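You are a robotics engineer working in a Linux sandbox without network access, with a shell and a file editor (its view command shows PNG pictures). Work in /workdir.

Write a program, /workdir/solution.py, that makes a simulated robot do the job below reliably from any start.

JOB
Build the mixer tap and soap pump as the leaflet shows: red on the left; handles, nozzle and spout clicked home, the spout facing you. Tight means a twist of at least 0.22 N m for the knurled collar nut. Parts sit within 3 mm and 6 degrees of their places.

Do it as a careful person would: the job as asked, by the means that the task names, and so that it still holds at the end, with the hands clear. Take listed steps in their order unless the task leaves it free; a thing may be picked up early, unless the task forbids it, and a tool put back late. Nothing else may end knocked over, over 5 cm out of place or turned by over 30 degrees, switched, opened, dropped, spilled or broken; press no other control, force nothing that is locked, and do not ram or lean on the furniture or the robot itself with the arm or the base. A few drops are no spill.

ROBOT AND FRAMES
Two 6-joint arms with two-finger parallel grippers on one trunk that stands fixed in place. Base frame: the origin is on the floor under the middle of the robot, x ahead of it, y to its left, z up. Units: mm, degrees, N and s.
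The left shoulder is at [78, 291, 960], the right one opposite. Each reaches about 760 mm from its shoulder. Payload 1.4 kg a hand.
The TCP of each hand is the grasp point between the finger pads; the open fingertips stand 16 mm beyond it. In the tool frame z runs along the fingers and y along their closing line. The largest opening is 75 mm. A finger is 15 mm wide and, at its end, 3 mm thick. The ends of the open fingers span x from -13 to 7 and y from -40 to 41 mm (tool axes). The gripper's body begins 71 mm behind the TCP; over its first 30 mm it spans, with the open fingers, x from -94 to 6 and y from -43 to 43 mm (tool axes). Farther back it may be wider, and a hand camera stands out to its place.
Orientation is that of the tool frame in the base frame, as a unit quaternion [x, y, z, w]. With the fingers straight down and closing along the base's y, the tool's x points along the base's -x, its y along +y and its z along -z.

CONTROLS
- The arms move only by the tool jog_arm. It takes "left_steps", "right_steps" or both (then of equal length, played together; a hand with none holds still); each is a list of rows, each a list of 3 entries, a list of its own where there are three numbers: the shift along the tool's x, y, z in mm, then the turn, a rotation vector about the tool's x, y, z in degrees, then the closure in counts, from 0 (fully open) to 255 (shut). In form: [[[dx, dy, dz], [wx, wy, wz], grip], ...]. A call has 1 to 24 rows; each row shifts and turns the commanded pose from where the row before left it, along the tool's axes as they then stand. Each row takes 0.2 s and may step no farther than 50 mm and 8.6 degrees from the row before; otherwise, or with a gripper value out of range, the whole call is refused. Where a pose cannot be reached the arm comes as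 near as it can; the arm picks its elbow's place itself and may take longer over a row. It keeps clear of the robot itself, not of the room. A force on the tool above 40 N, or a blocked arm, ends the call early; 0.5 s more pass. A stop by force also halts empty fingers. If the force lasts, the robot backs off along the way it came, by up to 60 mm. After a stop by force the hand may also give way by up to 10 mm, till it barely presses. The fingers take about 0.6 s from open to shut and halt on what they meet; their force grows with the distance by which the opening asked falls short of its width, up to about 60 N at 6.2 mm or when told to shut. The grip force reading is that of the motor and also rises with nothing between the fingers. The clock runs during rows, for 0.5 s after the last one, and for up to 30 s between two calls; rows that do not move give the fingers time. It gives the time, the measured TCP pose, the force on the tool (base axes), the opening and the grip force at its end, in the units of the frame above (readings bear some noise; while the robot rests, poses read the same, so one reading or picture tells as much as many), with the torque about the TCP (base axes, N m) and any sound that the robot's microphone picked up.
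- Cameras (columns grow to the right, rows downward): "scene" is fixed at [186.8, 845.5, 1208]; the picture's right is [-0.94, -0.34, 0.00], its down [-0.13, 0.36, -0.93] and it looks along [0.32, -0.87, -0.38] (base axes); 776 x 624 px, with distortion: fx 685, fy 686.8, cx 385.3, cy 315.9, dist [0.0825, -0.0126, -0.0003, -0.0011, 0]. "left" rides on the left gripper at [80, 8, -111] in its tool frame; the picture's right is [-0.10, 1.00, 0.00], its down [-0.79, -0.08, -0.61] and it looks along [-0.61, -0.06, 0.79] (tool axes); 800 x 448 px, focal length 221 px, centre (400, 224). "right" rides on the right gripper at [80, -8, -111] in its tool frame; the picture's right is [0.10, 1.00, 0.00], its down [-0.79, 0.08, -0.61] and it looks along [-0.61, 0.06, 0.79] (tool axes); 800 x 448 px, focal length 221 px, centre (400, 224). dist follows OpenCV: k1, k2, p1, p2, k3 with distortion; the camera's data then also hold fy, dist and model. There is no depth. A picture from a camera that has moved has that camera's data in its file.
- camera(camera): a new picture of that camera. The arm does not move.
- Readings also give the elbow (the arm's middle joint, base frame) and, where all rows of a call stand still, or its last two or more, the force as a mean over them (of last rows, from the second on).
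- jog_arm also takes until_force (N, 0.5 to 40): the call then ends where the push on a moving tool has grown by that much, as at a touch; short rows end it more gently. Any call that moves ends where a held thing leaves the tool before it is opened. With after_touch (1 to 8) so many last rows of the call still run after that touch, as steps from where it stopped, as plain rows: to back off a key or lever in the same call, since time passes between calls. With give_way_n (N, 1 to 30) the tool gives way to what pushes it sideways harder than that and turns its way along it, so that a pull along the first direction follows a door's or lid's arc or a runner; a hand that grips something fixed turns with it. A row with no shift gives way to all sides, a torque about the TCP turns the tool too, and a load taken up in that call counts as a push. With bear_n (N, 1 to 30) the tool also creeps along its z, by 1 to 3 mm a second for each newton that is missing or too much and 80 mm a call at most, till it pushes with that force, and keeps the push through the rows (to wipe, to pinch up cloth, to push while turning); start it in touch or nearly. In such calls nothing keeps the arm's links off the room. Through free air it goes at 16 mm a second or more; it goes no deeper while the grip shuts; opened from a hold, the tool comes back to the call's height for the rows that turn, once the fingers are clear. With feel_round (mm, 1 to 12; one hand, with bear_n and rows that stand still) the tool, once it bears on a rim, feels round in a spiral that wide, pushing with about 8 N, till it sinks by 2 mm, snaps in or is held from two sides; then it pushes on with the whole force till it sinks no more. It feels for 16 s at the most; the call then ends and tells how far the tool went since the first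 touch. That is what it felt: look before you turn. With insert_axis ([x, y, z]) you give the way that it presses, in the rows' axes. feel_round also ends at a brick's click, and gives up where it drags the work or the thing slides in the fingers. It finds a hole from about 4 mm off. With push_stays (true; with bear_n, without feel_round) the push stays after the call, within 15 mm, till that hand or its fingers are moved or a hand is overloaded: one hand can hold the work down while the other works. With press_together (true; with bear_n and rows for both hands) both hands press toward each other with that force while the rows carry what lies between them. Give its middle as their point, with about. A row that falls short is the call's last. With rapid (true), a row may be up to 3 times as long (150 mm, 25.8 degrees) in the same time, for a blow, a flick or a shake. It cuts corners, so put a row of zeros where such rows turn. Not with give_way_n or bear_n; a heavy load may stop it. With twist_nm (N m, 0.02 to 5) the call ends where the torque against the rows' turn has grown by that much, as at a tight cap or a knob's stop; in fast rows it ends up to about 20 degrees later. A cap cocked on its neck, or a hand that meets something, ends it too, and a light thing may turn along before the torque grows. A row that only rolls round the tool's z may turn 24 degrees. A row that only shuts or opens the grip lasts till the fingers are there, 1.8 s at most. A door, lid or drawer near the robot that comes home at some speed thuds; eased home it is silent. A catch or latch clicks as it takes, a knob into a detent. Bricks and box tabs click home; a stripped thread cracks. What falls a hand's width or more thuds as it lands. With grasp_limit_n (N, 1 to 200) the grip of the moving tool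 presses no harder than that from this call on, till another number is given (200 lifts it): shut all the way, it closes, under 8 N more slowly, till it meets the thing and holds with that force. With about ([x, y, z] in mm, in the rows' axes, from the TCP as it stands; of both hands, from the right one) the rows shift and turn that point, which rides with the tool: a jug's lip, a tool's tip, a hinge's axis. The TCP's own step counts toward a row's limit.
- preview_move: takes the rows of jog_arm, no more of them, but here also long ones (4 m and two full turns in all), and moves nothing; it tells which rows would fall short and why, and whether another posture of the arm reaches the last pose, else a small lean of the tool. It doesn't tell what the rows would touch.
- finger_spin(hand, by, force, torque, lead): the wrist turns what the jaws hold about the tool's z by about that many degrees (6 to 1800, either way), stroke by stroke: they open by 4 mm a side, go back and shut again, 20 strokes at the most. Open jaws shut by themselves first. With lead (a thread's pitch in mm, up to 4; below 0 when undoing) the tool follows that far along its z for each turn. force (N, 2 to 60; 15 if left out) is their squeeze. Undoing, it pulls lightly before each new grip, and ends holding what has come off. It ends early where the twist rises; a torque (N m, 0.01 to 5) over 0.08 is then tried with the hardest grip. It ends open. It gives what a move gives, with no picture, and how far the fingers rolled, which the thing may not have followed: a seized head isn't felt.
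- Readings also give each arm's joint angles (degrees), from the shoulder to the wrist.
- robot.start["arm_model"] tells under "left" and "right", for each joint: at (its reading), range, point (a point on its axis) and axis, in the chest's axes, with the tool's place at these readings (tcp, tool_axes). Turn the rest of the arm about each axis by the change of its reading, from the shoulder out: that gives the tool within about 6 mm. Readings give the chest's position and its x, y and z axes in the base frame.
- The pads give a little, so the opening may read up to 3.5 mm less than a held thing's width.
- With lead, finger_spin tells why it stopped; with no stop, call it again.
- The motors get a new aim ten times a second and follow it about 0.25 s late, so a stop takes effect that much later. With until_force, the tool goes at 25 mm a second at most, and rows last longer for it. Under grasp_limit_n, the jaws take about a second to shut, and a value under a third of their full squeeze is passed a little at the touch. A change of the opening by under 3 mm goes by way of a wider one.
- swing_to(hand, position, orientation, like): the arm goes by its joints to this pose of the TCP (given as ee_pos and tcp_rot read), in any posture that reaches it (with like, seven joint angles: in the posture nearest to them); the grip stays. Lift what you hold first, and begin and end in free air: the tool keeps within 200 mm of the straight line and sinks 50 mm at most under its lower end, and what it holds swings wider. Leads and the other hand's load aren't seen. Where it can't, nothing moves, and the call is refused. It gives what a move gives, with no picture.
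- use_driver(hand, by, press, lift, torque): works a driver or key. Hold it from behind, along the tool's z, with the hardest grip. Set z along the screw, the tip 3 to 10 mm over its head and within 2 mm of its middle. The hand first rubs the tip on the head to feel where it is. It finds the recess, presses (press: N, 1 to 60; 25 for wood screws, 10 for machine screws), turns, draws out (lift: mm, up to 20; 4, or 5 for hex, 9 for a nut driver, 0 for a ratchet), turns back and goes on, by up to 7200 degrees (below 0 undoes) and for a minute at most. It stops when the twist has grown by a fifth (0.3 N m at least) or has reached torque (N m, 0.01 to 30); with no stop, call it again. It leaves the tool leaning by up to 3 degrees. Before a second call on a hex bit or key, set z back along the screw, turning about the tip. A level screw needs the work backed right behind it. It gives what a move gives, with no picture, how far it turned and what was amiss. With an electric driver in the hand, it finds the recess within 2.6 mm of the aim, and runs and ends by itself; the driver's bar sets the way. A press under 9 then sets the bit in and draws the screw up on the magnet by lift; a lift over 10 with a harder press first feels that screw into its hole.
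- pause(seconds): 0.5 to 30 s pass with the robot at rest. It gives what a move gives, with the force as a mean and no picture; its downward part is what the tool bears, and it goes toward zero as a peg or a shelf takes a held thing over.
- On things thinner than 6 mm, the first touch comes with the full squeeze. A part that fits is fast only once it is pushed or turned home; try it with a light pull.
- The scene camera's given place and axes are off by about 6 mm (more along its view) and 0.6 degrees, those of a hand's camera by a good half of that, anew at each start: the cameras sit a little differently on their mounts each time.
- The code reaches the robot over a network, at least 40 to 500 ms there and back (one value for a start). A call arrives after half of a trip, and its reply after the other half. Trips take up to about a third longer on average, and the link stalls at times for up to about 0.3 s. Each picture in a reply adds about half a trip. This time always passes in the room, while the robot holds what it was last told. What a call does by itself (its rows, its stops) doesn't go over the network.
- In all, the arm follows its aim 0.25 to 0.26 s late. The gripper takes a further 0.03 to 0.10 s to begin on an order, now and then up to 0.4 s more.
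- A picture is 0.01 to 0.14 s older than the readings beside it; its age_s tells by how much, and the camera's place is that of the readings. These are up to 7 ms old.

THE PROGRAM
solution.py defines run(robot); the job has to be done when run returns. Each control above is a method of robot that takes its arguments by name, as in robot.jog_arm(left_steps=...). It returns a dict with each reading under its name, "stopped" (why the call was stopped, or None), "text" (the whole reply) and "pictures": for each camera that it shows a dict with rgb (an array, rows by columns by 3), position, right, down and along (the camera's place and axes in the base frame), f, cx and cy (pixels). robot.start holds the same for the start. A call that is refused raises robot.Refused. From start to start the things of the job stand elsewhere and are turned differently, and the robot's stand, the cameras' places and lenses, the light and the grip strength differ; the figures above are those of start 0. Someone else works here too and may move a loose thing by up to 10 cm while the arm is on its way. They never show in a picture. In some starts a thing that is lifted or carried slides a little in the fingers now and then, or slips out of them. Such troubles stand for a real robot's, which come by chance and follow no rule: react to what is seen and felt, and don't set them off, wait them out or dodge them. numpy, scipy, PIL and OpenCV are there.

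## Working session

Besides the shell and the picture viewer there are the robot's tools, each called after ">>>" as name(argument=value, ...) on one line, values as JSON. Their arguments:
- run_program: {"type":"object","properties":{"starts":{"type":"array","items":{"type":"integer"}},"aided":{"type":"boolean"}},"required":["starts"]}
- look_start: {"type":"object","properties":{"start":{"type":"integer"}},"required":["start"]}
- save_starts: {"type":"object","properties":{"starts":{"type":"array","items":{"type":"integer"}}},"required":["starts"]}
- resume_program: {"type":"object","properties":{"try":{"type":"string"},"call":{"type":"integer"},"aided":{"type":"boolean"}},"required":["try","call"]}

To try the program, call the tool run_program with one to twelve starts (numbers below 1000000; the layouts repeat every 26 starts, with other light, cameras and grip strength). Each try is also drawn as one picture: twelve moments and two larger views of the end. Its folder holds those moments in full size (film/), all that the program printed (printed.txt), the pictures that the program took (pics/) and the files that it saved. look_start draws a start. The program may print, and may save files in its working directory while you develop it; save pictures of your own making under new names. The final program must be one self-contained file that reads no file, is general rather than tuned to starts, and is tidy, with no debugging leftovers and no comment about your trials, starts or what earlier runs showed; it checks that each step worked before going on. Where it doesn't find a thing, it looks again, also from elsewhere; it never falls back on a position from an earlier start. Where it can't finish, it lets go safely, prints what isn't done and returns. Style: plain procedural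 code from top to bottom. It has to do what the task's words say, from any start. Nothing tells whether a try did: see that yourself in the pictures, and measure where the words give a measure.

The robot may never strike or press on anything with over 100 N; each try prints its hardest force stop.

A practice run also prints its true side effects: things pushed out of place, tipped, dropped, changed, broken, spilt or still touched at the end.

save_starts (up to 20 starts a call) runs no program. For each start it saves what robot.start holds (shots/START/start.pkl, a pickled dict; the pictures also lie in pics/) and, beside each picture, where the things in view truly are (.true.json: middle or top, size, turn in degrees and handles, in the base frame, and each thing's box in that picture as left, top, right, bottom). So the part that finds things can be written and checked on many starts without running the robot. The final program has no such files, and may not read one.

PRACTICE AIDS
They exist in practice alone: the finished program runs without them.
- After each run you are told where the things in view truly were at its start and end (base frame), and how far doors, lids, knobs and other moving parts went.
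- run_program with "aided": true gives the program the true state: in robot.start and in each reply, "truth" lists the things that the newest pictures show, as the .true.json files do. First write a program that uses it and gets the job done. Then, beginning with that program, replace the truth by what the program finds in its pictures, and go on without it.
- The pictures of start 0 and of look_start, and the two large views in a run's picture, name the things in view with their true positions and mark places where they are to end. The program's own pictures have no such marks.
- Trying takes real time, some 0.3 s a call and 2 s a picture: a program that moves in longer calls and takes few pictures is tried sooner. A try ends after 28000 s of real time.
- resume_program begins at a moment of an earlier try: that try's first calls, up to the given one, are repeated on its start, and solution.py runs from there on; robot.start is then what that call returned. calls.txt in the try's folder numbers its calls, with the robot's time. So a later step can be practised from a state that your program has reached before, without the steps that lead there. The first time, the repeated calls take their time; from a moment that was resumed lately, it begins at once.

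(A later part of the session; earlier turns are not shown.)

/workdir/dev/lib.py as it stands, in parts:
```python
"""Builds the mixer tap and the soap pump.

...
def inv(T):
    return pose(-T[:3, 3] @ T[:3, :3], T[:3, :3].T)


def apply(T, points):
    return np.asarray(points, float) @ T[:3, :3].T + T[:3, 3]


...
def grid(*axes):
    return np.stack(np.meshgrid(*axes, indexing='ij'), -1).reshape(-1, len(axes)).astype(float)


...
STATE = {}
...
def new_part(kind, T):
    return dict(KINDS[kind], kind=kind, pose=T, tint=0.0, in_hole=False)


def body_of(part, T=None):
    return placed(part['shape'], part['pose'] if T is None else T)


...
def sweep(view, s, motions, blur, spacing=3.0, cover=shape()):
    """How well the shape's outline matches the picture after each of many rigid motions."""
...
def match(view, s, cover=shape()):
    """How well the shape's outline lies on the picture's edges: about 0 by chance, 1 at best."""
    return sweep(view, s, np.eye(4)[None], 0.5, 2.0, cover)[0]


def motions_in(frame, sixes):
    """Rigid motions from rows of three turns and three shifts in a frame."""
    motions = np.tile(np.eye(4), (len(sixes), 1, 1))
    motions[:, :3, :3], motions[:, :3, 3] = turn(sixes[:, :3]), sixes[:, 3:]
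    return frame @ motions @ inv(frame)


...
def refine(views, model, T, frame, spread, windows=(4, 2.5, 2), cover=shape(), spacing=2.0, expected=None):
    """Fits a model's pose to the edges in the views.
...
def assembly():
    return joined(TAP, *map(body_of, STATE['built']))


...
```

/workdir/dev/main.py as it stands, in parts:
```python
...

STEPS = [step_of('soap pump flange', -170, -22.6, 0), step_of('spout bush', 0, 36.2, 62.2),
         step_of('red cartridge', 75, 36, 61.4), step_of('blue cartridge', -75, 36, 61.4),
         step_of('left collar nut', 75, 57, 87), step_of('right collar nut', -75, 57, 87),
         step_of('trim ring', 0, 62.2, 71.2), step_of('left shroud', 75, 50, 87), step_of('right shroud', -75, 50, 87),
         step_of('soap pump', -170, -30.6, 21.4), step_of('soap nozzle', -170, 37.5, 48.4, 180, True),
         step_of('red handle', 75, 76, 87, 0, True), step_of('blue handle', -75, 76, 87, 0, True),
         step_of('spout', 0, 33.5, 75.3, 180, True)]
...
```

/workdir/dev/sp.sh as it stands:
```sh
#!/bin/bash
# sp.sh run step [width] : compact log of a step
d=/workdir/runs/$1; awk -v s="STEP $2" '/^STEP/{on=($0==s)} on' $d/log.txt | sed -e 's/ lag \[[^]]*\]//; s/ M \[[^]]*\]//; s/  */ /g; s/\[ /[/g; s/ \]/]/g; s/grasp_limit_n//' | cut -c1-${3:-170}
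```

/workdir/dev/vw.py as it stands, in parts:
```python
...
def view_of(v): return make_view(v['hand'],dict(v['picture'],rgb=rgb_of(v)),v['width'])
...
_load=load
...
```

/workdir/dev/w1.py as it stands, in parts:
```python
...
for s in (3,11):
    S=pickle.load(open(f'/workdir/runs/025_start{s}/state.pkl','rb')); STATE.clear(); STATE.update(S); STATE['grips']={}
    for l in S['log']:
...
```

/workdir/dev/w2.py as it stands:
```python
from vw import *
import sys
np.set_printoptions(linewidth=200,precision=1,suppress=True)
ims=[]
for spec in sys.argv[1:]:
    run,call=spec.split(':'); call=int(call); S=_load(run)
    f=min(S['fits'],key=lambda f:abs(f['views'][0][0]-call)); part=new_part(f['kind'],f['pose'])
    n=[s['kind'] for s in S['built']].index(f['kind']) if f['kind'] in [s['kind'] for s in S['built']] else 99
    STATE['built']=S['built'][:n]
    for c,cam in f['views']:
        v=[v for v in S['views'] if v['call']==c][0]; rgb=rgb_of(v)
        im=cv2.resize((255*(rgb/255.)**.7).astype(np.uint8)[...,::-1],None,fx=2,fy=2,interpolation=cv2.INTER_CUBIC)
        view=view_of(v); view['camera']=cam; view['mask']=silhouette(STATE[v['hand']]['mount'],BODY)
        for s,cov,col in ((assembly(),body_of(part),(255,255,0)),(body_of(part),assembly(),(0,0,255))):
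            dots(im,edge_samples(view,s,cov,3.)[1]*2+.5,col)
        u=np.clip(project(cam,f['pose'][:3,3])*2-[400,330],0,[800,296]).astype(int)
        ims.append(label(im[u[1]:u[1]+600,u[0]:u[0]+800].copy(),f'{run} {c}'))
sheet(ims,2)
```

View /workdir/pics/a.png

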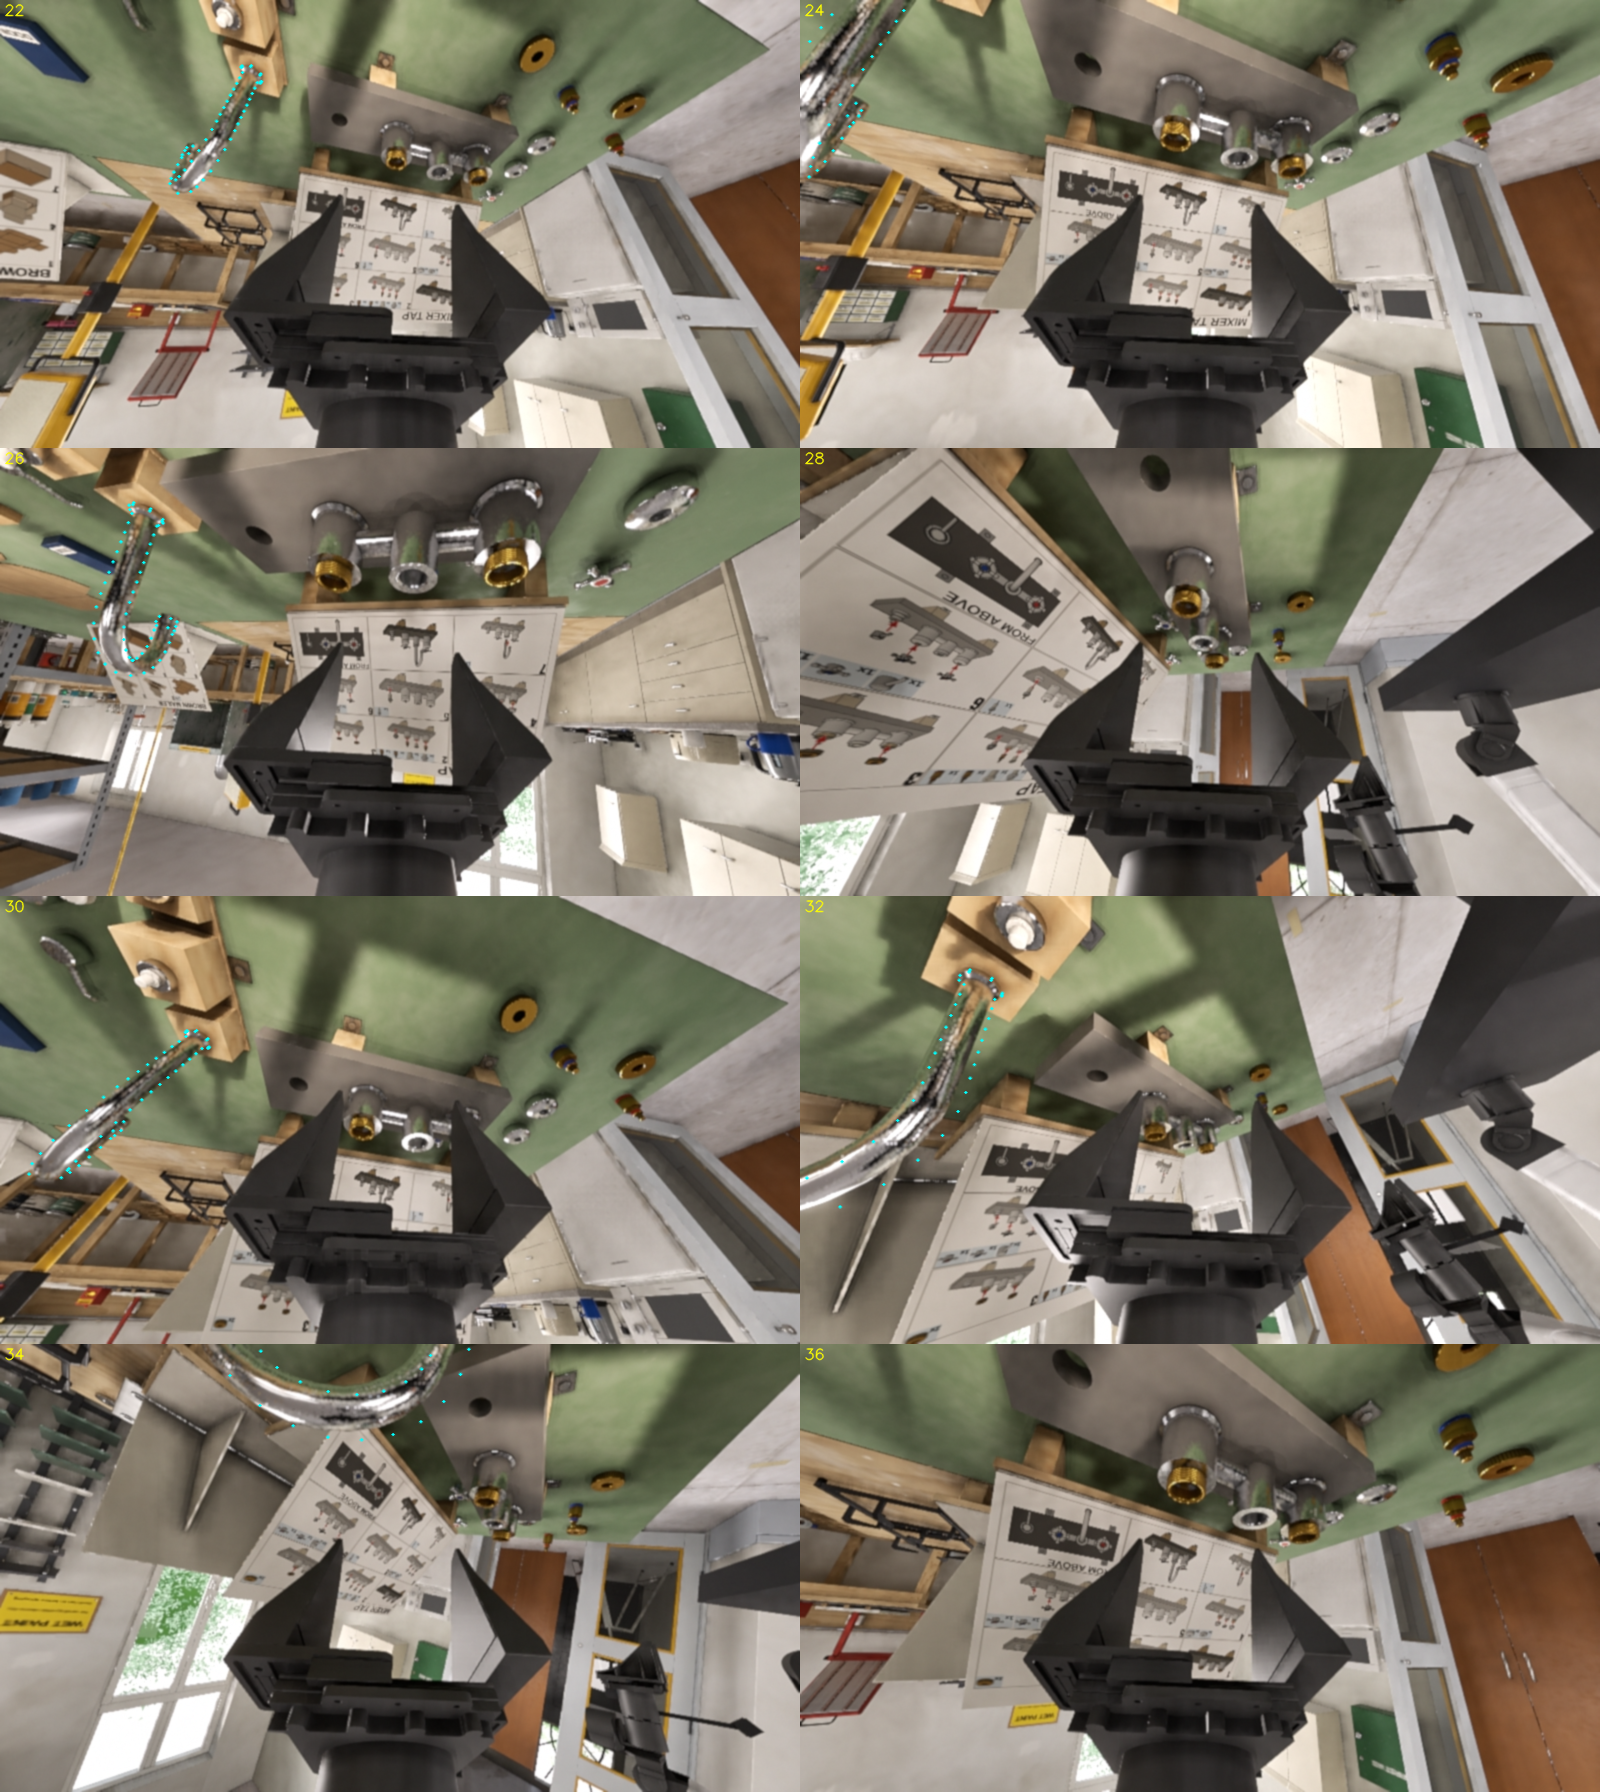

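```bash
cd /workdir/dev; sed -i 's/^from vw import \*/from vw import *\nfrom vw import _load/' w2.py; python3 w2.py 025_start14:546 025_start1:599; sed -n '/^def fit_errors/,$p' src/e_calibrate.py; sed -n '1,/^def sight_tap/p' src/e_calibrate.py; grep -n "^TAP\|^def assembly" -A8 src/b_shapes.py | head -40
```

```text
def fit_errors(hand):
    """Fits the errors of the arm's readings to all its sightings of the tap."""
    arm = STATE[hand]

    def misses(errors):
        return np.concatenate([weight @ gap(camera, true_pose(hand, joints, errors) @ arm['mount'])
                               for joints, camera, weight in arm['sightings']] + [errors / ERROR_SPREAD])

    arm['errors'] = least_squares(misses, arm['errors'], loss='soft_l1', f_scale=2, x_scale=ERROR_SPREAD,
                                  max_nfev=12).x


def search_tap(view):
    """The tap's pose in a view whose camera pose is in the robot's base frame, or None."""
    found = []
    edge_maps(view, 3)
    for x, y, z in grid([480, 600], [-140, 0, 140], [775, 800, 825]):
        middle, span = pose((x, y, z)), np.arange(-72, 73, 6)
        motions = motions_in(middle, grid([0], [0], np.arange(-16, 17, 4), span, span, [0]))
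        seen = dict(view, camera=inv(middle) @ view['camera'])
        scores = sweep(seen, TAP, inv(middle) @ motions @ middle, 3, 12)
        found.append((scores.max(), motions[scores.argmax()] @ middle))
    best, best_score = None, 0.4
    edge_maps(view, 0.5)
    for _, T in sorted(found, key=lambda f: -f[0])[:6]:
        seen = dict(view, camera=inv(T) @ view['camera'])
        fix = refine([seen], TAP, np.eye(4), np.eye(4), [5] * 3 + [25] * 3, (12, 9, 7, 5, 4, 3, 2, 2), spacing=3.0)[0]
        seen['camera'] = inv(T @ fix) @ view['camera']
        score = match(seen, TAP) * np.all(np.abs(project(seen['camera'], grid([0], [-200, 110], [0])) - MIDDLE) < MIDDLE)
        say(round(score, 2), end=' ')  #D
        if score > best_score:
            best, best_score = T @ fix, score
    say('search', view['hand'], None if best is None else gap(np.eye(4), best), round(best_score, 2))  #D
    return best


def home(hand):
    return STATE[hand]['foot'] @ pose((190, 70 * SIDE[hand], 50), aim(20 * SIDE[hand], 15))


def calibrate(hand):
    """Finds the tap, then looks at it from several postures to learn the errors of the arm's readings. Gives the views."""
    arm, side = STATE[hand], SIDE[hand]
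    for x, y, z, heading in ((400, 100, 1030, -15), (400, 0, 1030, 0), (380, 220, 1040, -35), (430, -80, 1030, -15)):
        move(hand, pose((x, y * side, z), aim(heading * side, 25)), grip=0, still=2)
        view = look(hand)
        tap = search_tap(view)
        if tap is not None:
            break
    else:
        raise Unfinished('the tap was not found')
    seen_from = inv(tap) @ view['camera']
    arm['foot'] = inv(pose(tap[:3, 3], turn(Z * heading_of(tap[:3, 0])))) @ arm['stand']
    view['camera'], views = seen_from, [view]
    sight_tap(view)
    fit_errors(hand)
    for x, y, z, heading, tilt, lean in CALIBRATION_POSES:
        T = pose((x, y * side, z), aim(heading * side, tilt) @ turn(X * lean * side))
        if reachable(hand, T):
            move(hand, T, still=2)
            views.append(look(hand))
            if sight_tap(views[-1], rough=len(arm['sightings']) < 4):
                fit_errors(hand)
    if len(arm['sightings']) < 5:
        raise Unfinished(f'the {hand} camera lost sight of the tap')
    find_mount(hand, views[::2])
    fit_errors(hand)
    say('errors', hand, arm['errors'])  #D
    move(hand, shifted(commanded(hand), Z * 70 - X * 110))
    move(hand, home(hand))
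    return [dict(masked(view, silhouette(arm['mount'], BODY, *finger_clouds(1, 75), *finger_clouds(-1, 75))),
                 camera=true_pose(hand, view['joints']) @ arm['mount']) for view in views]


CALIBRATION_POSES = ((-70, 70, 170, -15, 35, 0), (-40, 0, 150, 15, 40, 0), (-40, 140, 160, -70, 30, 0),
                     (-130, 60, 140, -10, 10, 0), (-150, 200, 130, -45, 25, 15), (-10, 260, 200, -65, 45, -15),
                     (-150, -60, 170, 25, 30, -10), (-30, 75, 130, -25, 35, 0))


# ---------------------------------------------------------------- calibration

# How far the six joint readings, the arm's foot and the tool's frame may be off.
ERROR_SPREAD = np.array([1, 2, 2, 4, 3, 3, 3, 3, 6, 60, 60, 60, 0.4, 0.4, 0.4, 1, 1, 1.0])
PLAY = np.array([0.12, 0.12, 0.12, 0.6, 0.6, 0.6])


def set_up(robot):
    STATE.clear()
    STATE.update(robot=robot, reply=robot.start, built=[], loose=[], sounds=[], hint=np.zeros(3), grips={},
                 unknown=shape(), chance=np.random.default_rng(0))
    for hand, side in SIDE.items():
        stand = pose(np.array(robot.start['chest position']) + [60, 300 * side, 0])
        axes = dict(right=[-0.0973 * side, 0.9952, 0], down=[-0.7871, -0.0771 * side, -0.612],
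                    along=[-0.6091, -0.0594 * side, 0.7909], position=[80.28, 7.8 * side, -110.55])
        STATE[hand] = dict(stand=stand, foot=stand, errors=np.zeros(18), sightings=[], grip=0, load=None,
                           given_mount=camera_pose(axes), mount=camera_pose(axes), command=read_pose(robot.start, hand))


def find_mount(hand, views):
    """Finds where the hand's camera really sits from the fingers' outline in its pictures."""
    arm = STATE[hand]
    given, bare = arm['given_mount'], silhouette(np.eye(4))
    views = [dict(rgb=view['rgb'], camera=given, mask=bare) for view in views]
    fingers, span = finger_shape(hand, 75), np.arange(-15, 15.1, 1.2)
    motions = motions_in(np.eye(4), grid([0], [0], [0], span, span[4:-4], span))
    start = motions[np.argmax(sum(sweep(view, fingers, motions, 1.5) for view in views))]
    T, score, _ = refine(views, fingers, start, given, [0.5] * 3 + [6] * 3, (4, 3, 2, 2), expected=np.eye(4))
    say('mount', hand, gap(given, inv(T) @ given), round(score, 2))  #D
    if score < 0.55:
        raise Unfinished(f'the {hand} camera does not show its fingers')
    arm['mount'] = inv(T) @ given


def assembly():
    return joined(TAP, *map(body_of, STATE['built']))


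def sight_tap(view, cover=shape(), rough=False):
151:TAP = joined(block((-60, -215, -25), (60, 125, 0)), placed(VALVE, pose((0, 75, 0))), placed(VALVE, pose((0, -75, 0))),
152-             turned([(21, 10), (21, 62.2)], [(21, 62.2), (13.55, 62.2)]),
153-             shape(rims=[[0, -170, 0, 0, 0, 1, 12.1]]), box((-11, -75, 14), (11, 75, 36)))
154-
155-# The left hand's visible finger edges in the tool's frame, when shut: finger, least opening, two ends.
156-FINGER_EDGES = np.array([
157-    [-1, 0, 6.3, -2.2, 15.2, 7.1, -6.6, -12.7], [-1, 0, 7.1, -6.6, -12.7, 6.4, -24.6, -53.4],
158-    [-1, 0, 6.4, -24.6, -53.4, 4.5, -25.8, -60.1], [-1, 0, 4.5, -25.8, -60.1, 5.0, -4.9, -60.5],
159-    [-1, 10, 5.6, 0.7, 15.7, 5.5, -3.7, -53.6], [-1, 15, -6.8, 0.3, 15.5, -44.0, -1.9, -23.9],
```

View /workdir/pics/a.png

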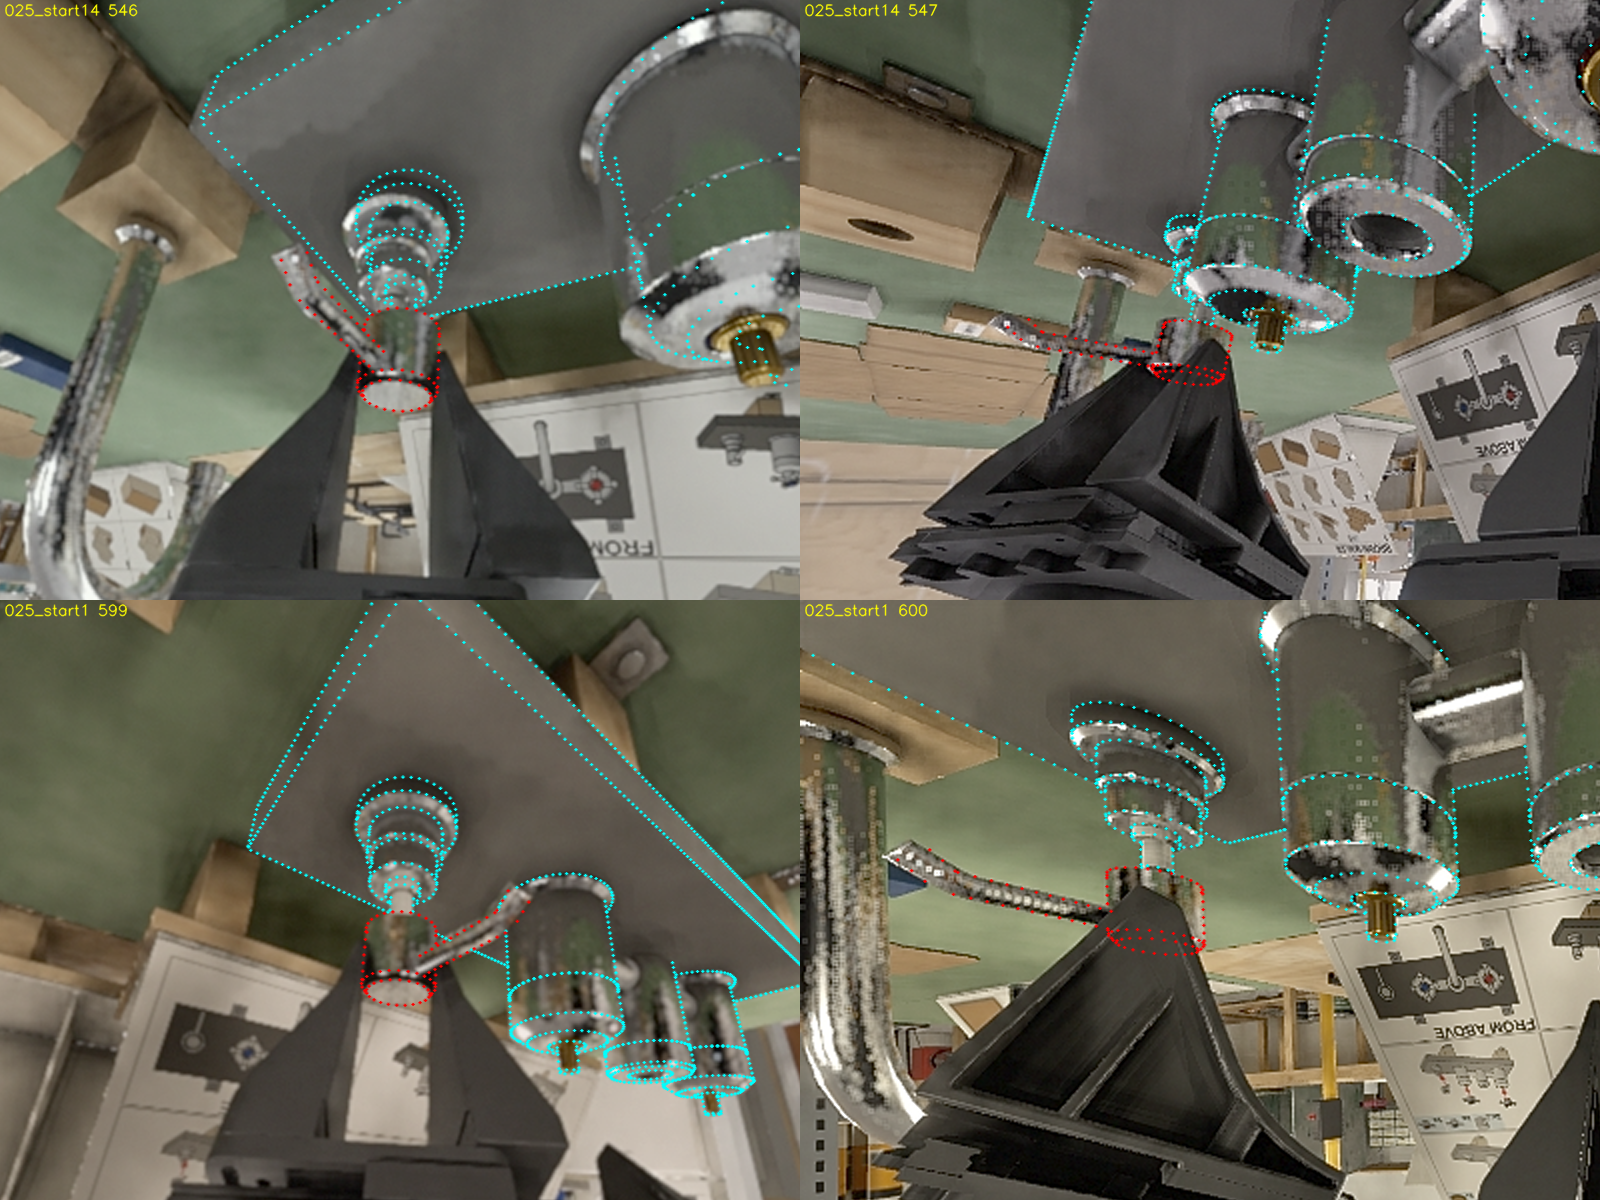

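```bash
cd /workdir/dev; for s in 0 1 2 3 7 8 11 14; do echo -n "$s: "; awk '/^STEP/{if(n)printf "%s:%d/%d(%.2f) ",n,m,b,lo; n=substr($NF,1,4); m=0;b=0;lo=1} /^   miss/{m++} /^   BASE/{b++} /^   tap/{last2=last; last=$NF} /^   held/{if(last<lo)lo=last; if(last2<lo)lo=last2} END{printf "%s:%d/%d(%.2f)\n",n,m,b,lo}' ../runs/025_start$s/log.txt; done
cat > w3.py <<'E'
from vw import *
from vw import _load
import sys,lib,time
np.set_printoptions(linewidth=200,precision=2,suppress=True)
lib.say=lambda *a,**k:None
def old(view,cover):
    tap=assembly(); T=refine([view],tap,np.eye(4),view['camera'],[1.5]*3+[5]*3,(5,3,2,2),cover,3.)[0]
    return T,match(dict(view,camera=inv(T)@view['camera']),tap,cover)
def new(view,cover):
    tap=assembly(); span=np.arange(-9,9.1,1.5); sixes=grid([0],[0],[0],span,span,span)
    motions=motions_in(view['camera'],sixes)
    T=motions[np.argmax(sweep(view,tap,motions,1.5,4.,cover))]
    T=refine([view],tap,T,view['camera'],[1.5]*3+[6]*3,(5,3,2,2),cover,3.,expected=np.eye(4))[0]
    return T,match(dict(view,camera=inv(T)@view['camera']),tap,cover)
out=[]
for s in (0,1,2,3,7,8,11,14):
    S=_load(f'025_start{s}'); built=S['built']; V={v['call']:v for v in S['views']}; names=[st for st in ['soap pump flange','spout bush','red cartridge','blue cartridge','left collar nut','right collar nut','trim ring','left shroud','right shroud','soap pump','soap nozzle','red handle','blue handle','spout']]
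    cnt={}
    for f in S['fits']:
        c=f['views'][0][0]; v=V[c]; cnt[v['tag']]=cnt.get(v['tag'],0)+1
        if cnt[v['tag']]>4: continue
        STATE['built']=built[:names.index(v['tag'])]; part=new_part(f['kind'],f['pose'])
        view=view_of(v); view['mask']=view['mask']; t0=time.time()
        a,sa=old(view,body_of(part)); b,sb=new(view,body_of(part)); P=f['pose'][:3,3]
        out.append((s,c,sa,sb,np.linalg.norm(apply(inv(a),P)-P),np.linalg.norm(apply(inv(b),P)-P),np.linalg.norm(apply(inv(b),P)-apply(inv(a),P))))
        if min(sa,sb)<.36 or out[-1][-1]>.8: print(s,c,v['tag'],np.array(out[-1][2:]))
out=np.array(out); print(len(out),np.percentile(out[:,2:],[1,5,50,95,99],axis=0),time.time()-t0)
E
export OMP_NUM_THREADS=1; python3 w3.py
```

```text
0: flan:6/1(0.60) bush:4/1(0.53) cart:2/1(0.59) cart:2/1(0.57) nut:4/1(0.55) nut:5/1(0.58) ring:5/1(0.54) shro:5/1(0.55) shro:6/1(0.57) pump:6/1(0.49) nozz:4/1(0.46) hand:4/1(0.44) hand:3/1(0.48) spou:8/1(0.40)
1: flan:6/1(0.59) bush:2/1(0.57) cart:3/1(0.56) cart:4/1(0.55) nut:4/1(0.50) nut:5/1(0.57) ring:6/1(0.52) shro:3/1(0.52) shro:4/1(0.50) pump:3/1(0.49) nozz:4/1(0.42) hand:4/1(0.44) hand:4/1(0.47) spou:0/0(1.00)
2: flan:4/1(0.60) bush:4/1(0.50) cart:2/1(0.54) cart:6/1(0.50) nut:8/1(0.49) nut:5/1(0.54) ring:5/1(0.51) shro:7/1(0.51) shro:2/1(0.49) pump:8/1(0.47) nozz:3/1(0.47) hand:4/1(0.48) hand:3/1(0.49) spou:41/7(0.12)
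3: flan:5/1(0.59) bush:4/1(0.59) cart:4/1(0.60) cart:5/1(0.54) nut:3/1(0.55) nut:8/1(0.56) ring:3/1(0.55) shro:2/1(0.56) shro:2/1(0.56) pump:5/1(0.49) nozz:3/1(0.47) hand:2/1(0.48) hand:3/1(0.41) spou:48/6(0.21)
7: flan:2/1(0.53) bush:3/1(0.57) cart:3/1(0.57) cart:3/1(0.54) nut:3/1(0.53) nut:6/1(0.53) ring:2/1(0.52) shro:6/1(0.54) shro:3/1(0.55) pump:2/1(0.46) nozz:8/1(0.34) hand:5/1(0.45) hand:4/1(0.41) spou:27/4(0.36)
8: flan:8/1(0.62) bush:3/1(0.52) cart:6/2(0.56) cart:4/1(0.51) nut:8/1(0.52) nut:4/1(0.54) ring:7/1(0.48) shro:2/1(0.53) shro:2/1(0.48) pump:2/1(0.43) nozz:2/1(0.45) hand:3/1(0.47) hand:0/0(1.00)
11: flan:3/1(0.62) bush:5/1(0.62) cart:8/1(0.56) cart:5/1(0.56) nut:8/1(0.50) nut:5/1(0.60) ring:3/1(0.55) shro:4/1(0.52) shro:3/1(0.50) pump:2/1(0.44) nozz:4/1(0.46) hand:4/1(0.45) hand:4/1(0.48) spou:2/0(0.03)
14: flan:2/1(0.56) bush:2/1(0.62) cart:4/1(0.58) cart:5/1(0.56) nut:7/1(0.53) nut:2/1(0.58) ring:2/1(0.56) shro:2/1(0.55) shro:3/1(0.55) pump:2/1(0.48) nozz:175/33(0.05) hand:3/1(0.48) hand:8/1(0.36) spou:19/2(0.04)
0 507 right shroud [0.64 0.65 2.85 3.16 0.88]
0 510 right shroud [0.61 0.64 3.31 3.77 0.99]
0 513 right shroud [0.64 0.65 3.33 3.61 0.96]
1 499 right shroud [0.51 0.54 2.11 2.25 0.88]
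1 505 right shroud [0.54 0.55 2.7  2.82 0.9 ]
2 326 right collar nut [0.54 0.54 2.35 2.77 1.02]
2 859 spout [0.52 0.51 4.29 4.68 0.8 ]
3 702 spout [0.25 0.53 7.73 3.68 6.79]
7 542 soap nozzle [0.4  0.44 3.03 3.23 1.18]
7 545 soap nozzle [0.33 0.48 3.03 3.63 2.6 ]
7 548 soap nozzle [0.38 0.48 3.06 3.48 1.97]
7 551 soap nozzle [0.38 0.47 3.4  3.39 1.66]
7 855 spout [0.44 0.46 2.08 2.21 0.89]
7 861 spout [0.4  0.46 5.45 2.31 4.72]
7 864 spout [0.43 0.49 2.08 2.08 0.88]
8 595 right shroud [0.48 0.51 1.9  2.39 1.23]
8 598 right shroud [0.48 0.5  2.45 2.46 1.46]
11 508 right shroud [0.52 0.55 2.79 3.41 2.11]
11 511 right shroud [0.51 0.52 3.45 3.38 1.82]
11 514 right shroud [0.5  0.56 3.11 3.59 3.06]
11 733 spout [0.46 0.59 2.03 3.77 2.52]
11 736 spout [ 0.03  0.16  3.9  10.94  7.9 ]
14 452 right shroud [0.55 0.61 3.33 4.06 1.78]
14 455 right shroud [0.56 0.61 3.34 3.98 1.96]
14 458 right shroud [0.57 0.62 3.4  4.18 1.86]
14 540 soap nozzle [0.19 0.52 1.06 6.03 5.03]
14 543 soap nozzle [0.25 0.48 3.23 6.24 6.05]
14 546 soap nozzle [0.22 0.49 2.97 6.22 6.9 ]
14 553 soap nozzle [0.24 0.51 3.96 6.07 7.07]
14 1453 blue handle [0.38 0.46 2.97 5.09 2.76]
14 1459 blue handle [0.4  0.47 3.75 4.38 0.96]
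14 1462 blue handle [0.43 0.45 3.31 4.64 1.52]
14 1512 spout [0.38 0.5  0.84 3.55 2.87]
14 1515 spout [0.25 0.57 4.1  6.88 7.51]
14 1518 spout [ 0.03  0.44  3.46 11.49 13.11]
14 1544 spout [0.16 0.5  5.01 3.68 3.22]
368 [[0.21 0.44 0.64 0.67 0.  ]
 [0.42 0.46 0.85 0.88 0.01]
 [0.55 0.56 1.91 1.94 0.04]
 [0.66 0.66 3.37 3.68 1.85]
 [0.7  0.7  4.24 6.23 6.96]] 0.30440807342529297
```

```bash
cd /workdir/dev; F='tap (left|right)|: (7|25)\}'; ./sp.sh 025_start7 spout 150 | grep -v -E "$F" | sed 's/stops so far.*//; s/np.float64//g; s/array//g' | cut -c1-125 | awk 'NR<=62'; ./sp.sh 025_start7 spout 150 | grep -E 'PLAN|MISHAP|BASE|FOUND' | cut -c1-140; ./sp.sh 025_start2 spout 150 | grep -E 'PLAN|MISHAP|BASE|FOUND|locate' | cut -c1-140;  ./sp.sh 025_start14 spout 150 | grep -E 'PLAN|MISHAP|BASE|FOUND|locate' | cut -c1-140
```

```text
STEP spout
PLAN spout right False [-27.4 -289.89 -59.01] -> [-27.4 -289.89 -59.01] hold 0 tilt 35 headings [-44, 16] lean 0
 travel [-286.52 355.17 220.8] (28, ([20., 44.]), (20.0), (221.0))
 648 l 1357.2 [-287.5 355.1 217.7] h22 t15.8 F [1.2, 0.2, -0.8] w 74.9 0.1 
 travel [3.06 -319.36 99.75] (15, ([33., 18.]), (12.0), (203.0))
 649 r 1362.8 [4.3 -320.1 100.7] h-44 t4.6 F [0.33, -0.27, 0.12] w 43.6 0.0 
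 locate spout [5.62 3.13 -4.83] 0.38
 travel [-30.31 -289.91 99.85] (11, ([19., 16.]), (15.0), (100.0))
 651 r 1366.1 [-30.9 -292.8 98.4] h-38 t34.5 F [1.4, 0.0, -0.8] w 43.6 0.1 
 652 r 1368.3 [-30.1 -292.1 78.7] h-38 t34.8 F [0.12, 0.24, 0.68] w 43.6 0.1 
 locate spout [-1.6 0.47 -1.7] 0.48
 654 r 1371.0 [-29.8 -290.1 48.9] h-40 t34.8 F [0.18, -0.01, 0.53] w 43.6 0.2 
 657 r 1377.0 [-29.9 -289.9 49.] h-40 t35.1 F [0.07, -0.05, -0.03] w 17.6 50.8 {'': 200} 
 658 r 1380.1 [-31.7 -296.3 49.5] h16 t35.5 F [0.85, 0.65, -0.44] w 17.5 50.9 
 659 r 1381.7 [-32. -297.1 49.5] h16 t35.2 F [-0.88, 0.2, -0.42] w 31.4 0.0 
 660 r 1383.7 [-32.1 -296.5 78.8] h16 t35.1 F [1.14, 0.13, -0.93] w 31.4 0.1 
PLAN spout right True [-24.87 -295.2 -58.13] -> [0. 0. 33.5] hold 0 tilt 60 headings [-74, 90] lean 0
 travel [-30.9 -274.17 171.3] (18, ([15., 13.]), (13.0), (186.0))
 661 r 1389.3 [-29.9 -275.4 169.9] h-74 t39.7 F [-1.6, -1.0, -0.46] w 43.4 0.2 
 locate spout [-1.57 3.66 1.15] 0.43
 travel [-24.21 -282.55 96.31] (5, ([15., 1.]), (1.0), (173.0))
 663 r 1392.1 [-52.4 -293. 110.6] h-74 t61.9 F [-15.1, 4.7, 14.2] w 42.1 0.1 
 664 r 1394.3 [-53.9 -299.8 101.5] h-73 t65.5 F [-15.68, 8.16, 21.72] w 41.6 0.1 
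 locate spout [-7.17 -1.87 -3.19] 0.31
 666 r 1396.3 [-60.5 -305.6 102.7] h-75 t67.7 F [0.2, 1.1, -0.1] w 43.5 0.0 stopped in row 4 (right hand): the force on the t
 667 r 1398.7 [-58.2 -303.3 100.3] h-76 t66.7 F [0.2, -0.9, 1.3] w 40.2 0.2 stopped in row 5 (right hand): the force on the t
 670 r 1404.5 [-58.2 -302.3 97.6] h-77 t66.6 F [0.23, 0.34, 0.22] w 0.0 26.9 {'': 200} 
 671 r 1406.3 [-59.9 -302.8 98.4] h-77 t66.7 F [-0.49, 0.07, 0.68] w 43.1 0.0 
 672 r 1407.9 [-56.7 -301.7 114.3] h-77 t65.9 F [0.9, 0.8, 0.0] w 43.2 0.1 right hand out of reach, approached as far as the 
MISHAP the fingers missed the spout 672
LOOK ['spout'] [-30. -255. -53.]
 travel [-126.09 -140.49 101.35] (13, ([-62., 40.]), (-62.0), (209.0))
 673 r 1412.5 [-129.9 -144. 104.2] h-47 t44.9 F [-0.75, -0.81, 0.25] w 74.8 0.0 
 berth spout 0.68 11.946757792758723
FOUND spout [-27.4 -289.89 -59.01] tilt 0 yaw 12 tint 0.00
PLAN spout right True [-27.4 -289.89 -59.01] -> [0. 0. 33.5] hold 0 tilt 60 headings [-78, 90] lean 0
 travel [-31.93 -268.49 170.43] (10, ([44., 8.]), (8.0), (183.0))
 675 r 1418.2 [-29.8 -266.4 168.] h-77 t30.1 F [-2.05, -0.6, -0.72] w 43.9 0.1 
 locate spout [-0.92 1.44 3.24] 0.56
 travel [-28.22 -275.13 95.3] (7, ([13., 2.]), (-2.0), (175.0))
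MISHAP the right arm has no clear way 676
PLAN spout right True [-25.94 -286.78 -59.13] -> [0. 0. 33.5] hold 0 tilt 60 headings [-79, 90] lean 0
 travel [-33.96 -245.68 145.3] (3, ([13., 18.]), (13.0), (178.0))
 677 r 1421.7 [-33.3 -244.7 144.7] h-78 t30.2 F [-2.14, -0.69, -0.77] w 43.9 0.1 
 locate spout [-2.46 -1. 4.92] 0.48
 travel [-28.63 -270.48 95.02] (7, ([15., 1.]), (-2.0), (165.0))
MISHAP the right arm has no clear way 678
PLAN spout right False [-26.86 -282.23 -59.42] -> [-26.86 -282.23 -59.42] hold 0 tilt 35 headings [9, 59] lean 0
 travel [15.05 -275.91 99.34] (20, ([15., 20.]), (15.0), (180.0))
 679 r 1429.2 [16.9 -275.7 98.2] h9 t14.8 F [-0.56, 0.16, 0.32] w 43.9 0.0 
 locate spout [11.73 -2.45 -4.2] 0.27
 travel [-36.39 -289.02 99.25] (11, ([12., 16.]), (12.0), (159.0))
 681 r 1432.2 [-36.2 -286.6 97.8] h21 t34.4 F [-0.7, 0.6, 0.3] w 43.9 0.1 
 682 r 1434.5 [-35.5 -288.2 76.9] h21 t34.4 F [-0.8, -0.1, 0.19] w 43.9 0.0 
 locate spout [9.34 -1.85 -4.27] 0.15
MISHAP the spout was not where it had been 683
LOOK ['spout'] [-30. -255. -53.]
 travel [-126.09 -140.49 101.35] (18, ([-84., 40.]), (-84.0), (211.0))
 684 r 1440.8 [-125. -139.1 100.2] h-46 t44.8 F [-0.95, -1.3, -0.02] w 75.0 0.0 
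 berth spout 0.62 11.946757792758723
FOUND spout [-27.4 -289.89 -59.01] tilt 0 yaw 12 tint 0.00
PLAN spout right True [-27.4 -289.89 -59.01] -> [0. 0. 33.5] hold 0 tilt 60 headings [-78, 90] lean 0
PLAN spout right False [-27.4 -289.89 -59.01] -> [-27.4 -289.89 -59.01] hold 0 tilt 35 headings [-44, 16] lean 0
PLAN spout right True [-24.87 -295.2 -58.13] -> [0. 0. 33.5] hold 0 tilt 60 headings [-74, 90] lean 0
MISHAP the fingers missed the spout 672
FOUND spout [-27.4 -289.89 -59.01] tilt 0 yaw 12 tint 0.00
PLAN spout right True [-27.4 -289.89 -59.01] -> [0. 0. 33.5] hold 0 tilt 60 headings [-78, 90] lean 0
MISHAP the right arm has no clear way 676
PLAN spout right True [-25.94 -286.78 -59.13] -> [0. 0. 33.5] hold 0 tilt 60 headings [-79, 90] lean 0
MISHAP the right arm has no clear way 678
PLAN spout right False [-26.86 -282.23 -59.42] -> [-26.86 -282.23 -59.42] hold 0 tilt 35 headings [9, 59] lean 0
MISHAP the spout was not where it had been 683
FOUND spout [-27.4 -289.89 -59.01] tilt 0 yaw 12 tint 0.00
PLAN spout right True [-27.4 -289.89 -59.01] -> [0. 0. 33.5] hold 0 tilt 60 headings [-78, 90] lean 0
MISHAP the right arm has no clear way 687
PLAN spout right False [-26.7 -284.15 -59.25] -> [-26.7 -284.15 -59.25] hold 0 tilt 45 headings [11, 21] lean 0
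PLAN spout right True [-25.26 -289.73 -58.3] -> [0. 0. 33.5] hold 0 tilt 60 headings [-78, 80] lean 0
MISHAP the right arm was stopped on its way 713
FOUND spout [-27.4 -289.89 -59.01] tilt 0 yaw 28 tint 0.00
PLAN spout right True [-27.4 -289.89 -59.01] -> [0. 0. 33.5] hold 0 tilt 65 headings [-72, 80] lean 0
MISHAP the right arm was stopped on its way 732
FOUND spout [-132.1 -83.73 -52.74] tilt 90 yaw 29 tint 0.00
PLAN spout left False [-132.1 -83.73 -52.74] -> [-195. 147. -52.74] hold 0 tilt 140 headings [-61, -90] lean 90
FOUND spout [-188.99 124.76 -52.74] tilt 90 yaw 6 tint 0.00
PLAN spout left False [-188.99 124.76 -52.74] -> [-195. 147. -52.74] hold 0 tilt 120 headings [-84, -90] lean 90
FOUND spout [-192.35 141.75 -52.73] tilt 90 yaw 1 tint 0.00
PLAN spout right False [-192.35 141.75 -52.73] -> [-125.5 209. -52.74] hold 0 tilt -60 headings [-269, 60] lean 90
FOUND spout [-125.77 207.57 -52.73] tilt 90 yaw -29 tint 0.00
PLAN spout left False [-125.77 207.57 -52.73] -> [-111. -147. -52.74] hold 0 tilt -60 headings [61, -90] lean 90
FOUND spout [-107.69 -149.9 -52.73] tilt 90 yaw -179 tint 0.00
PLAN spout right True [-107.69 -149.9 -52.73] -> [0. 0. 33.5] hold 0 tilt 65 headings [-269, 80] lean 0
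 BASE 29.6 []
 BASE 30.3 []
 BASE 30.2 []
 BASE 29.4 ['snap']
PLAN spout right False [-27.15 -290.29 -59.01] -> [-27.15 -290.29 -59.01] hold 0 tilt 35 headings [-44, 16] lean 0
 locate spout [3.22 2.96 -3.64] 0.45
 locate spout [-0.52 1.62 -2.59] 0.61
PLAN spout right True [-24.85 -294.27 -57.19] -> [0. 0. 33.5] hold 0 tilt 60 headings [-74, 90] lean 0
 locate spout [-1.11 3.75 2.29] 0.44
 locate spout [11.06 -5.1 -2.39] 0.38
 BASE 63.1 []
 BASE 65.0 []
 BASE 65.6 []
 BASE 71.3 []
 BASE 71.1 []
 BASE 77.2 []
MISHAP the spout did not go in 1008
FOUND spout [69.98 344.2 -52.74] tilt 90 yaw -36 tint 0.00
PLAN spout left False [69.98 344.2 -52.74] -> [-111. -147. -52.74] hold 0 tilt -60 headings [54, -90] lean 90
 locate spout [3.88 2. 4.66] 0.63
 locate spout [0.22 -2.86 0.51] 0.63
FOUND spout [-107.35 -139.54 -52.73] tilt 90 yaw -179 tint 0.00
PLAN spout right True [-107.35 -139.54 -52.73] -> [0. 0. 33.5] hold 0 tilt 70 headings [-269, 80] lean 0
 locate spout [-0.76 -2.43 -3.19] 0.57
 locate spout [-0.05 1.11 -0.54] 0.55
 BASE 30.1 ['snap']
PLAN spout right False [-26.94 -289.78 -59.01] -> [-26.94 -289.78 -59.01] hold 0 tilt 35 headings [-40, 60] lean 0
 locate spout [4.47 0.49 -2.4] 0.36
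 locate spout [9.28 4.46 -6.92] 0.48
PLAN spout right True [-28.2 -293.63 -54.63] -> [0. 0. 33.5] hold 0 tilt 60 headings [-30, 90] lean 0
 locate spout [3.73 0.93 3.46] 0.42
 locate spout [6.63 -0.01 -3.84] 0.34
MISHAP the spout sits askew in the fingers 1519
FOUND spout [0. 0. 37.5] tilt 0 yaw 165 tint 0.00
PLAN spout right True [0. 0. 37.5] -> [0. 0. 33.5] hold 0 tilt 65 headings [45, 60] lean 0
 locate spout [8.11 -3.72 2.] 0.27
 locate spout [-11.53 -0.8 -2.34] 0.27
 BASE 64.3 []
 BASE 32.2 ['snap']
```

```bash
cd /workdir/dev; for s in 0 1 2 3 7 8 11 14; do echo "== $s"; grep -E 'left the tool|heard: .*thud|passed its limit|out of reach|blocked' ../runs/025_start$s/log.txt | sed -e 's/ lag \[[^]]*\]//; s/ M \[[^]]*\]//; s/ F \[[^]]*\]//; s/  */ /g; s/stopped in row//; s/the commanded pose.*now//' | cut -c1-150 | head -12; done; ./sp.sh 025_start3 spout 130 | grep -A14 'MISHAP the spout did not'| sed 's/np.float64//g; s/array//g'
```

```text
== 0
 311 r 628.2 [-130.7 -27.6 15.5] h37 t29.9 w 0.0 46.2  8 (right hand): the held thing left the tool;  the measured one
 615 r 1156.1 [-157.1 -0.3 -7.8] h-54 t29.6 w 0.0 46.2  1 (right hand): the held thing left the tool;  the measured one
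 690 l 1292.8 [162.4 258. -6.3] h-39 t44.3 w 0.0 45.6  4 (left hand): the held thing left the tool;  the measured one
== 1
 443 l 1041.6 [-60.5 308.1 -5.5] h0 t30.0 w 0.0 38.7  2 (left hand): the held thing left the tool;  the measured one
 716 r 1578.5 [ -33.1 -310.5 140.3] h-74 t70.4 w 42.6 0.0  6 (right hand): the force on the tool passed its limit at 42 N (the readings are from after
 718 r 1582.0 [ -30.3 -311.8 142. ] h-76 t72.7 w 40.3 0.1  7 (right hand): the force on the tool passed its limit at 55 N (the readings are from after
 736 r 1622.8 [-153.8 -179.7 78.7] h-28 t26.5 w 0.0 41.0  9 (right hand): the held thing left the tool;  the measured one
== 2
== 3
 906 r 1955.6 [-31.1 -16.9 192.8] h-258 t61.1 w 31.0 0.0 heard: thud
== 7
 666 r 1396.3 [ -60.5 -305.6 102.7] h-75 t67.7 w 43.5 0.0  4 (right hand): the force on the tool passed its limit at 42 N (the readings are from after
 667 r 1398.7 [ -58.2 -303.3 100.3] h-76 t66.7 w 40.2 0.2  5 (right hand): the force on the tool passed its limit at 52 N (the readings are from after
 672 r 1407.9 [ -56.7 -301.7 114.3] h-77 t65.9 w 43.2 0.1 right hand out of reach, approached as far as the arm can: row 3 (row 3: joint 4 at its end 
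 702 r 1482.4 [ -29.1 -272.1 93.1] h-83 t57.8 w 43.5 0.0 right hand out of reach, approached as far as the arm can: row 7 (row 7: joint 4 at its end (
 705 r 1486.2 [ -26.1 -273.3 72.2] h-84 t60.4 w 43.5 0.1 right hand out of reach, approached as far as the arm can: row 1 (row 1: joint 4, 6 at its en
 706 r 1487.3 [ -26.3 -273.8 70.3] h-84 t59.9 w 43.5 0.1 right hand out of reach, approached as far as the arm can: row 1 (row 1: joint 4, 6 at its en
 710 r 1494.0 [ -27.6 -273.4 74.3] h-85 t59.3 w 15.9 51.3 right hand out of reach, approached as far as the arm can: row 2 (row 2: joint 4, 6 at its e
 711 r 1495.2 [ -28.7 -274.2 85.8] h-84 t59.1 w 15.9 50.9 right hand out of reach, approached as far as the arm can: row 2 (row 2: joint 4, 6 at its e
 712 r 1496.5 [ -29.7 -276. 96.2] h-84 t58.9 w 15.9 51.1 right hand out of reach, approached as far as the arm can: row 2 (row 2: joint 4 at its end (
 713 r 1498.5 [ -56.4 -263.2 98.1] h-81 t54.1 w 0.0 39.7  3 (right hand): the held thing left the tool;  the measured one
 716 r 1503.2 [ -54.5 -264.2 121.8] h-81 t53.7 w 14.0 0.0 right hand out of reach, approached as far as the arm can: row 4 (row 4: joint 4 at its end 
 732 r 1555.6 [-128.9 -186.2 78.5] h-43 t32.7 w 0.2 39.0  9 (right hand): the held thing left the tool;  the measured one
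== 8
 240 l 524.5 [-142.1 283.4 -8. ] h0 t30.2 w 0.0 42.5  4 (left hand): the held thing left the tool;  the measured one
 421 r 980.6 [ -9.8 -85.8 85.2] h49 t38.2 w 15.5 0.1 {'twist_nm': 0.12}  6 (right hand): the held thing left the tool;  the measured one
 547 l 1207.9 [-114.7 -9.1 33.4] h-37 t35.0 w 0.2 39.9  14 (left hand): the held thing left the tool;  the measured one
== 11
 740 r 1423.1 [ 49. -8.5 203.8] h-262 t55.9 w 0.0 44.6  1 (right hand): the held thing left the tool;  the measured one
 741 r 1424.4 [ 43.9 -9.6 204.3] h-263 t55.6 w 0.0 45.7 heard: thud, thud
 743 r 1427.2 [ 52.3 -7.9 174.5] h-263 t55.1 w 14.0 0.0  2 (right hand): the force on the tool passed its limit at 40 N (the readings are from after t
== 14
 757 r 1572.6 [-196.8 33. -0.9] h46 t28.8 w 0.2 39.6  17 (right hand): the held thing left the tool;  the measured one
 1310 r 2441.1 [ 42.2 -157.8 86.8] h8 t16.1 w 24.1 51.8  7 (right hand): the force on the tool passed its limit at 46 N (the readings are from after t
 1517 r 2865.3 [ 0.1 -5.5 157.6] h-253 t66.0 w 16.9 52.1  7 (right hand): the force on the tool passed its limit at 40 N (the readings are from after 
 1522 r 2874.3 [ -0.2 -9.2 149.3] h-253 t62.6 w 17.2 52.5  4 (right hand): the force on the tool passed its limit at 40 N (the readings are from after
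 1524 r 2880.5 [ -4.2 -10.2 143.3] h-253 t61.8 w 30.9 0.0  3 (right hand): the force on the tool passed its limit at 40 N (the readings are from after
MISHAP the spout did not go in 901
 902 r 1944.4 [-24.8 -15. 179.6] h-258 t60.7 F [-0.81, -0.39, -1.79] w 17.1 55.3 
 travel [-300.77 363.8 204.66] (19, ([44., 44.]), (44.0), (205.0))
 903 l 1948.2 [-300.5 364.1 203.4] h21 t15.4 F [0.3, -0.2, 0.4] w 0.3 37.3 
 904 r 1949.4 [-28.2 -17. 186.3] h-258 t60.6 F [0.8, 0.8, -1.9] w 17.1 55.5 
 905 r 1950.6 [-29.9 -17.2 190.5] h-258 t60.6 F [0.4, 0.4, -1.5] w 17.1 54.9 
 906 r 1955.6 [-31.1 -16.9 192.8] h-258 t61.1 F [0.71, 0.47, -0.82] w 31.0 0.0 heard: thud
 907 r 1957.8 [-42. -20.2 216.6] h-258 t61.3 F [1.27, 0.22, 0.01] w 31.0 0.1 
LOOK ['spout'] [-60. -15. -53.]
 travel [-188.09 -102.55 104.93] (23, ([-88., 44.]), (-88.0), (301.0))
 908 r 1963.8 [-190.1 -100.8 106.6] h38 t44.8 F [0.78, 0.68, 0.05] w 74.9 0.1 
 hunch 1725 [-129.85 65.69 -52.74] spout/90 0.47 spout/90 0.26
 berth spout 0.18 3.8512248495946317
 seat spout 0.31 75.5
LOOK ['spout'] [-129.85 65.69 -52.74]
```

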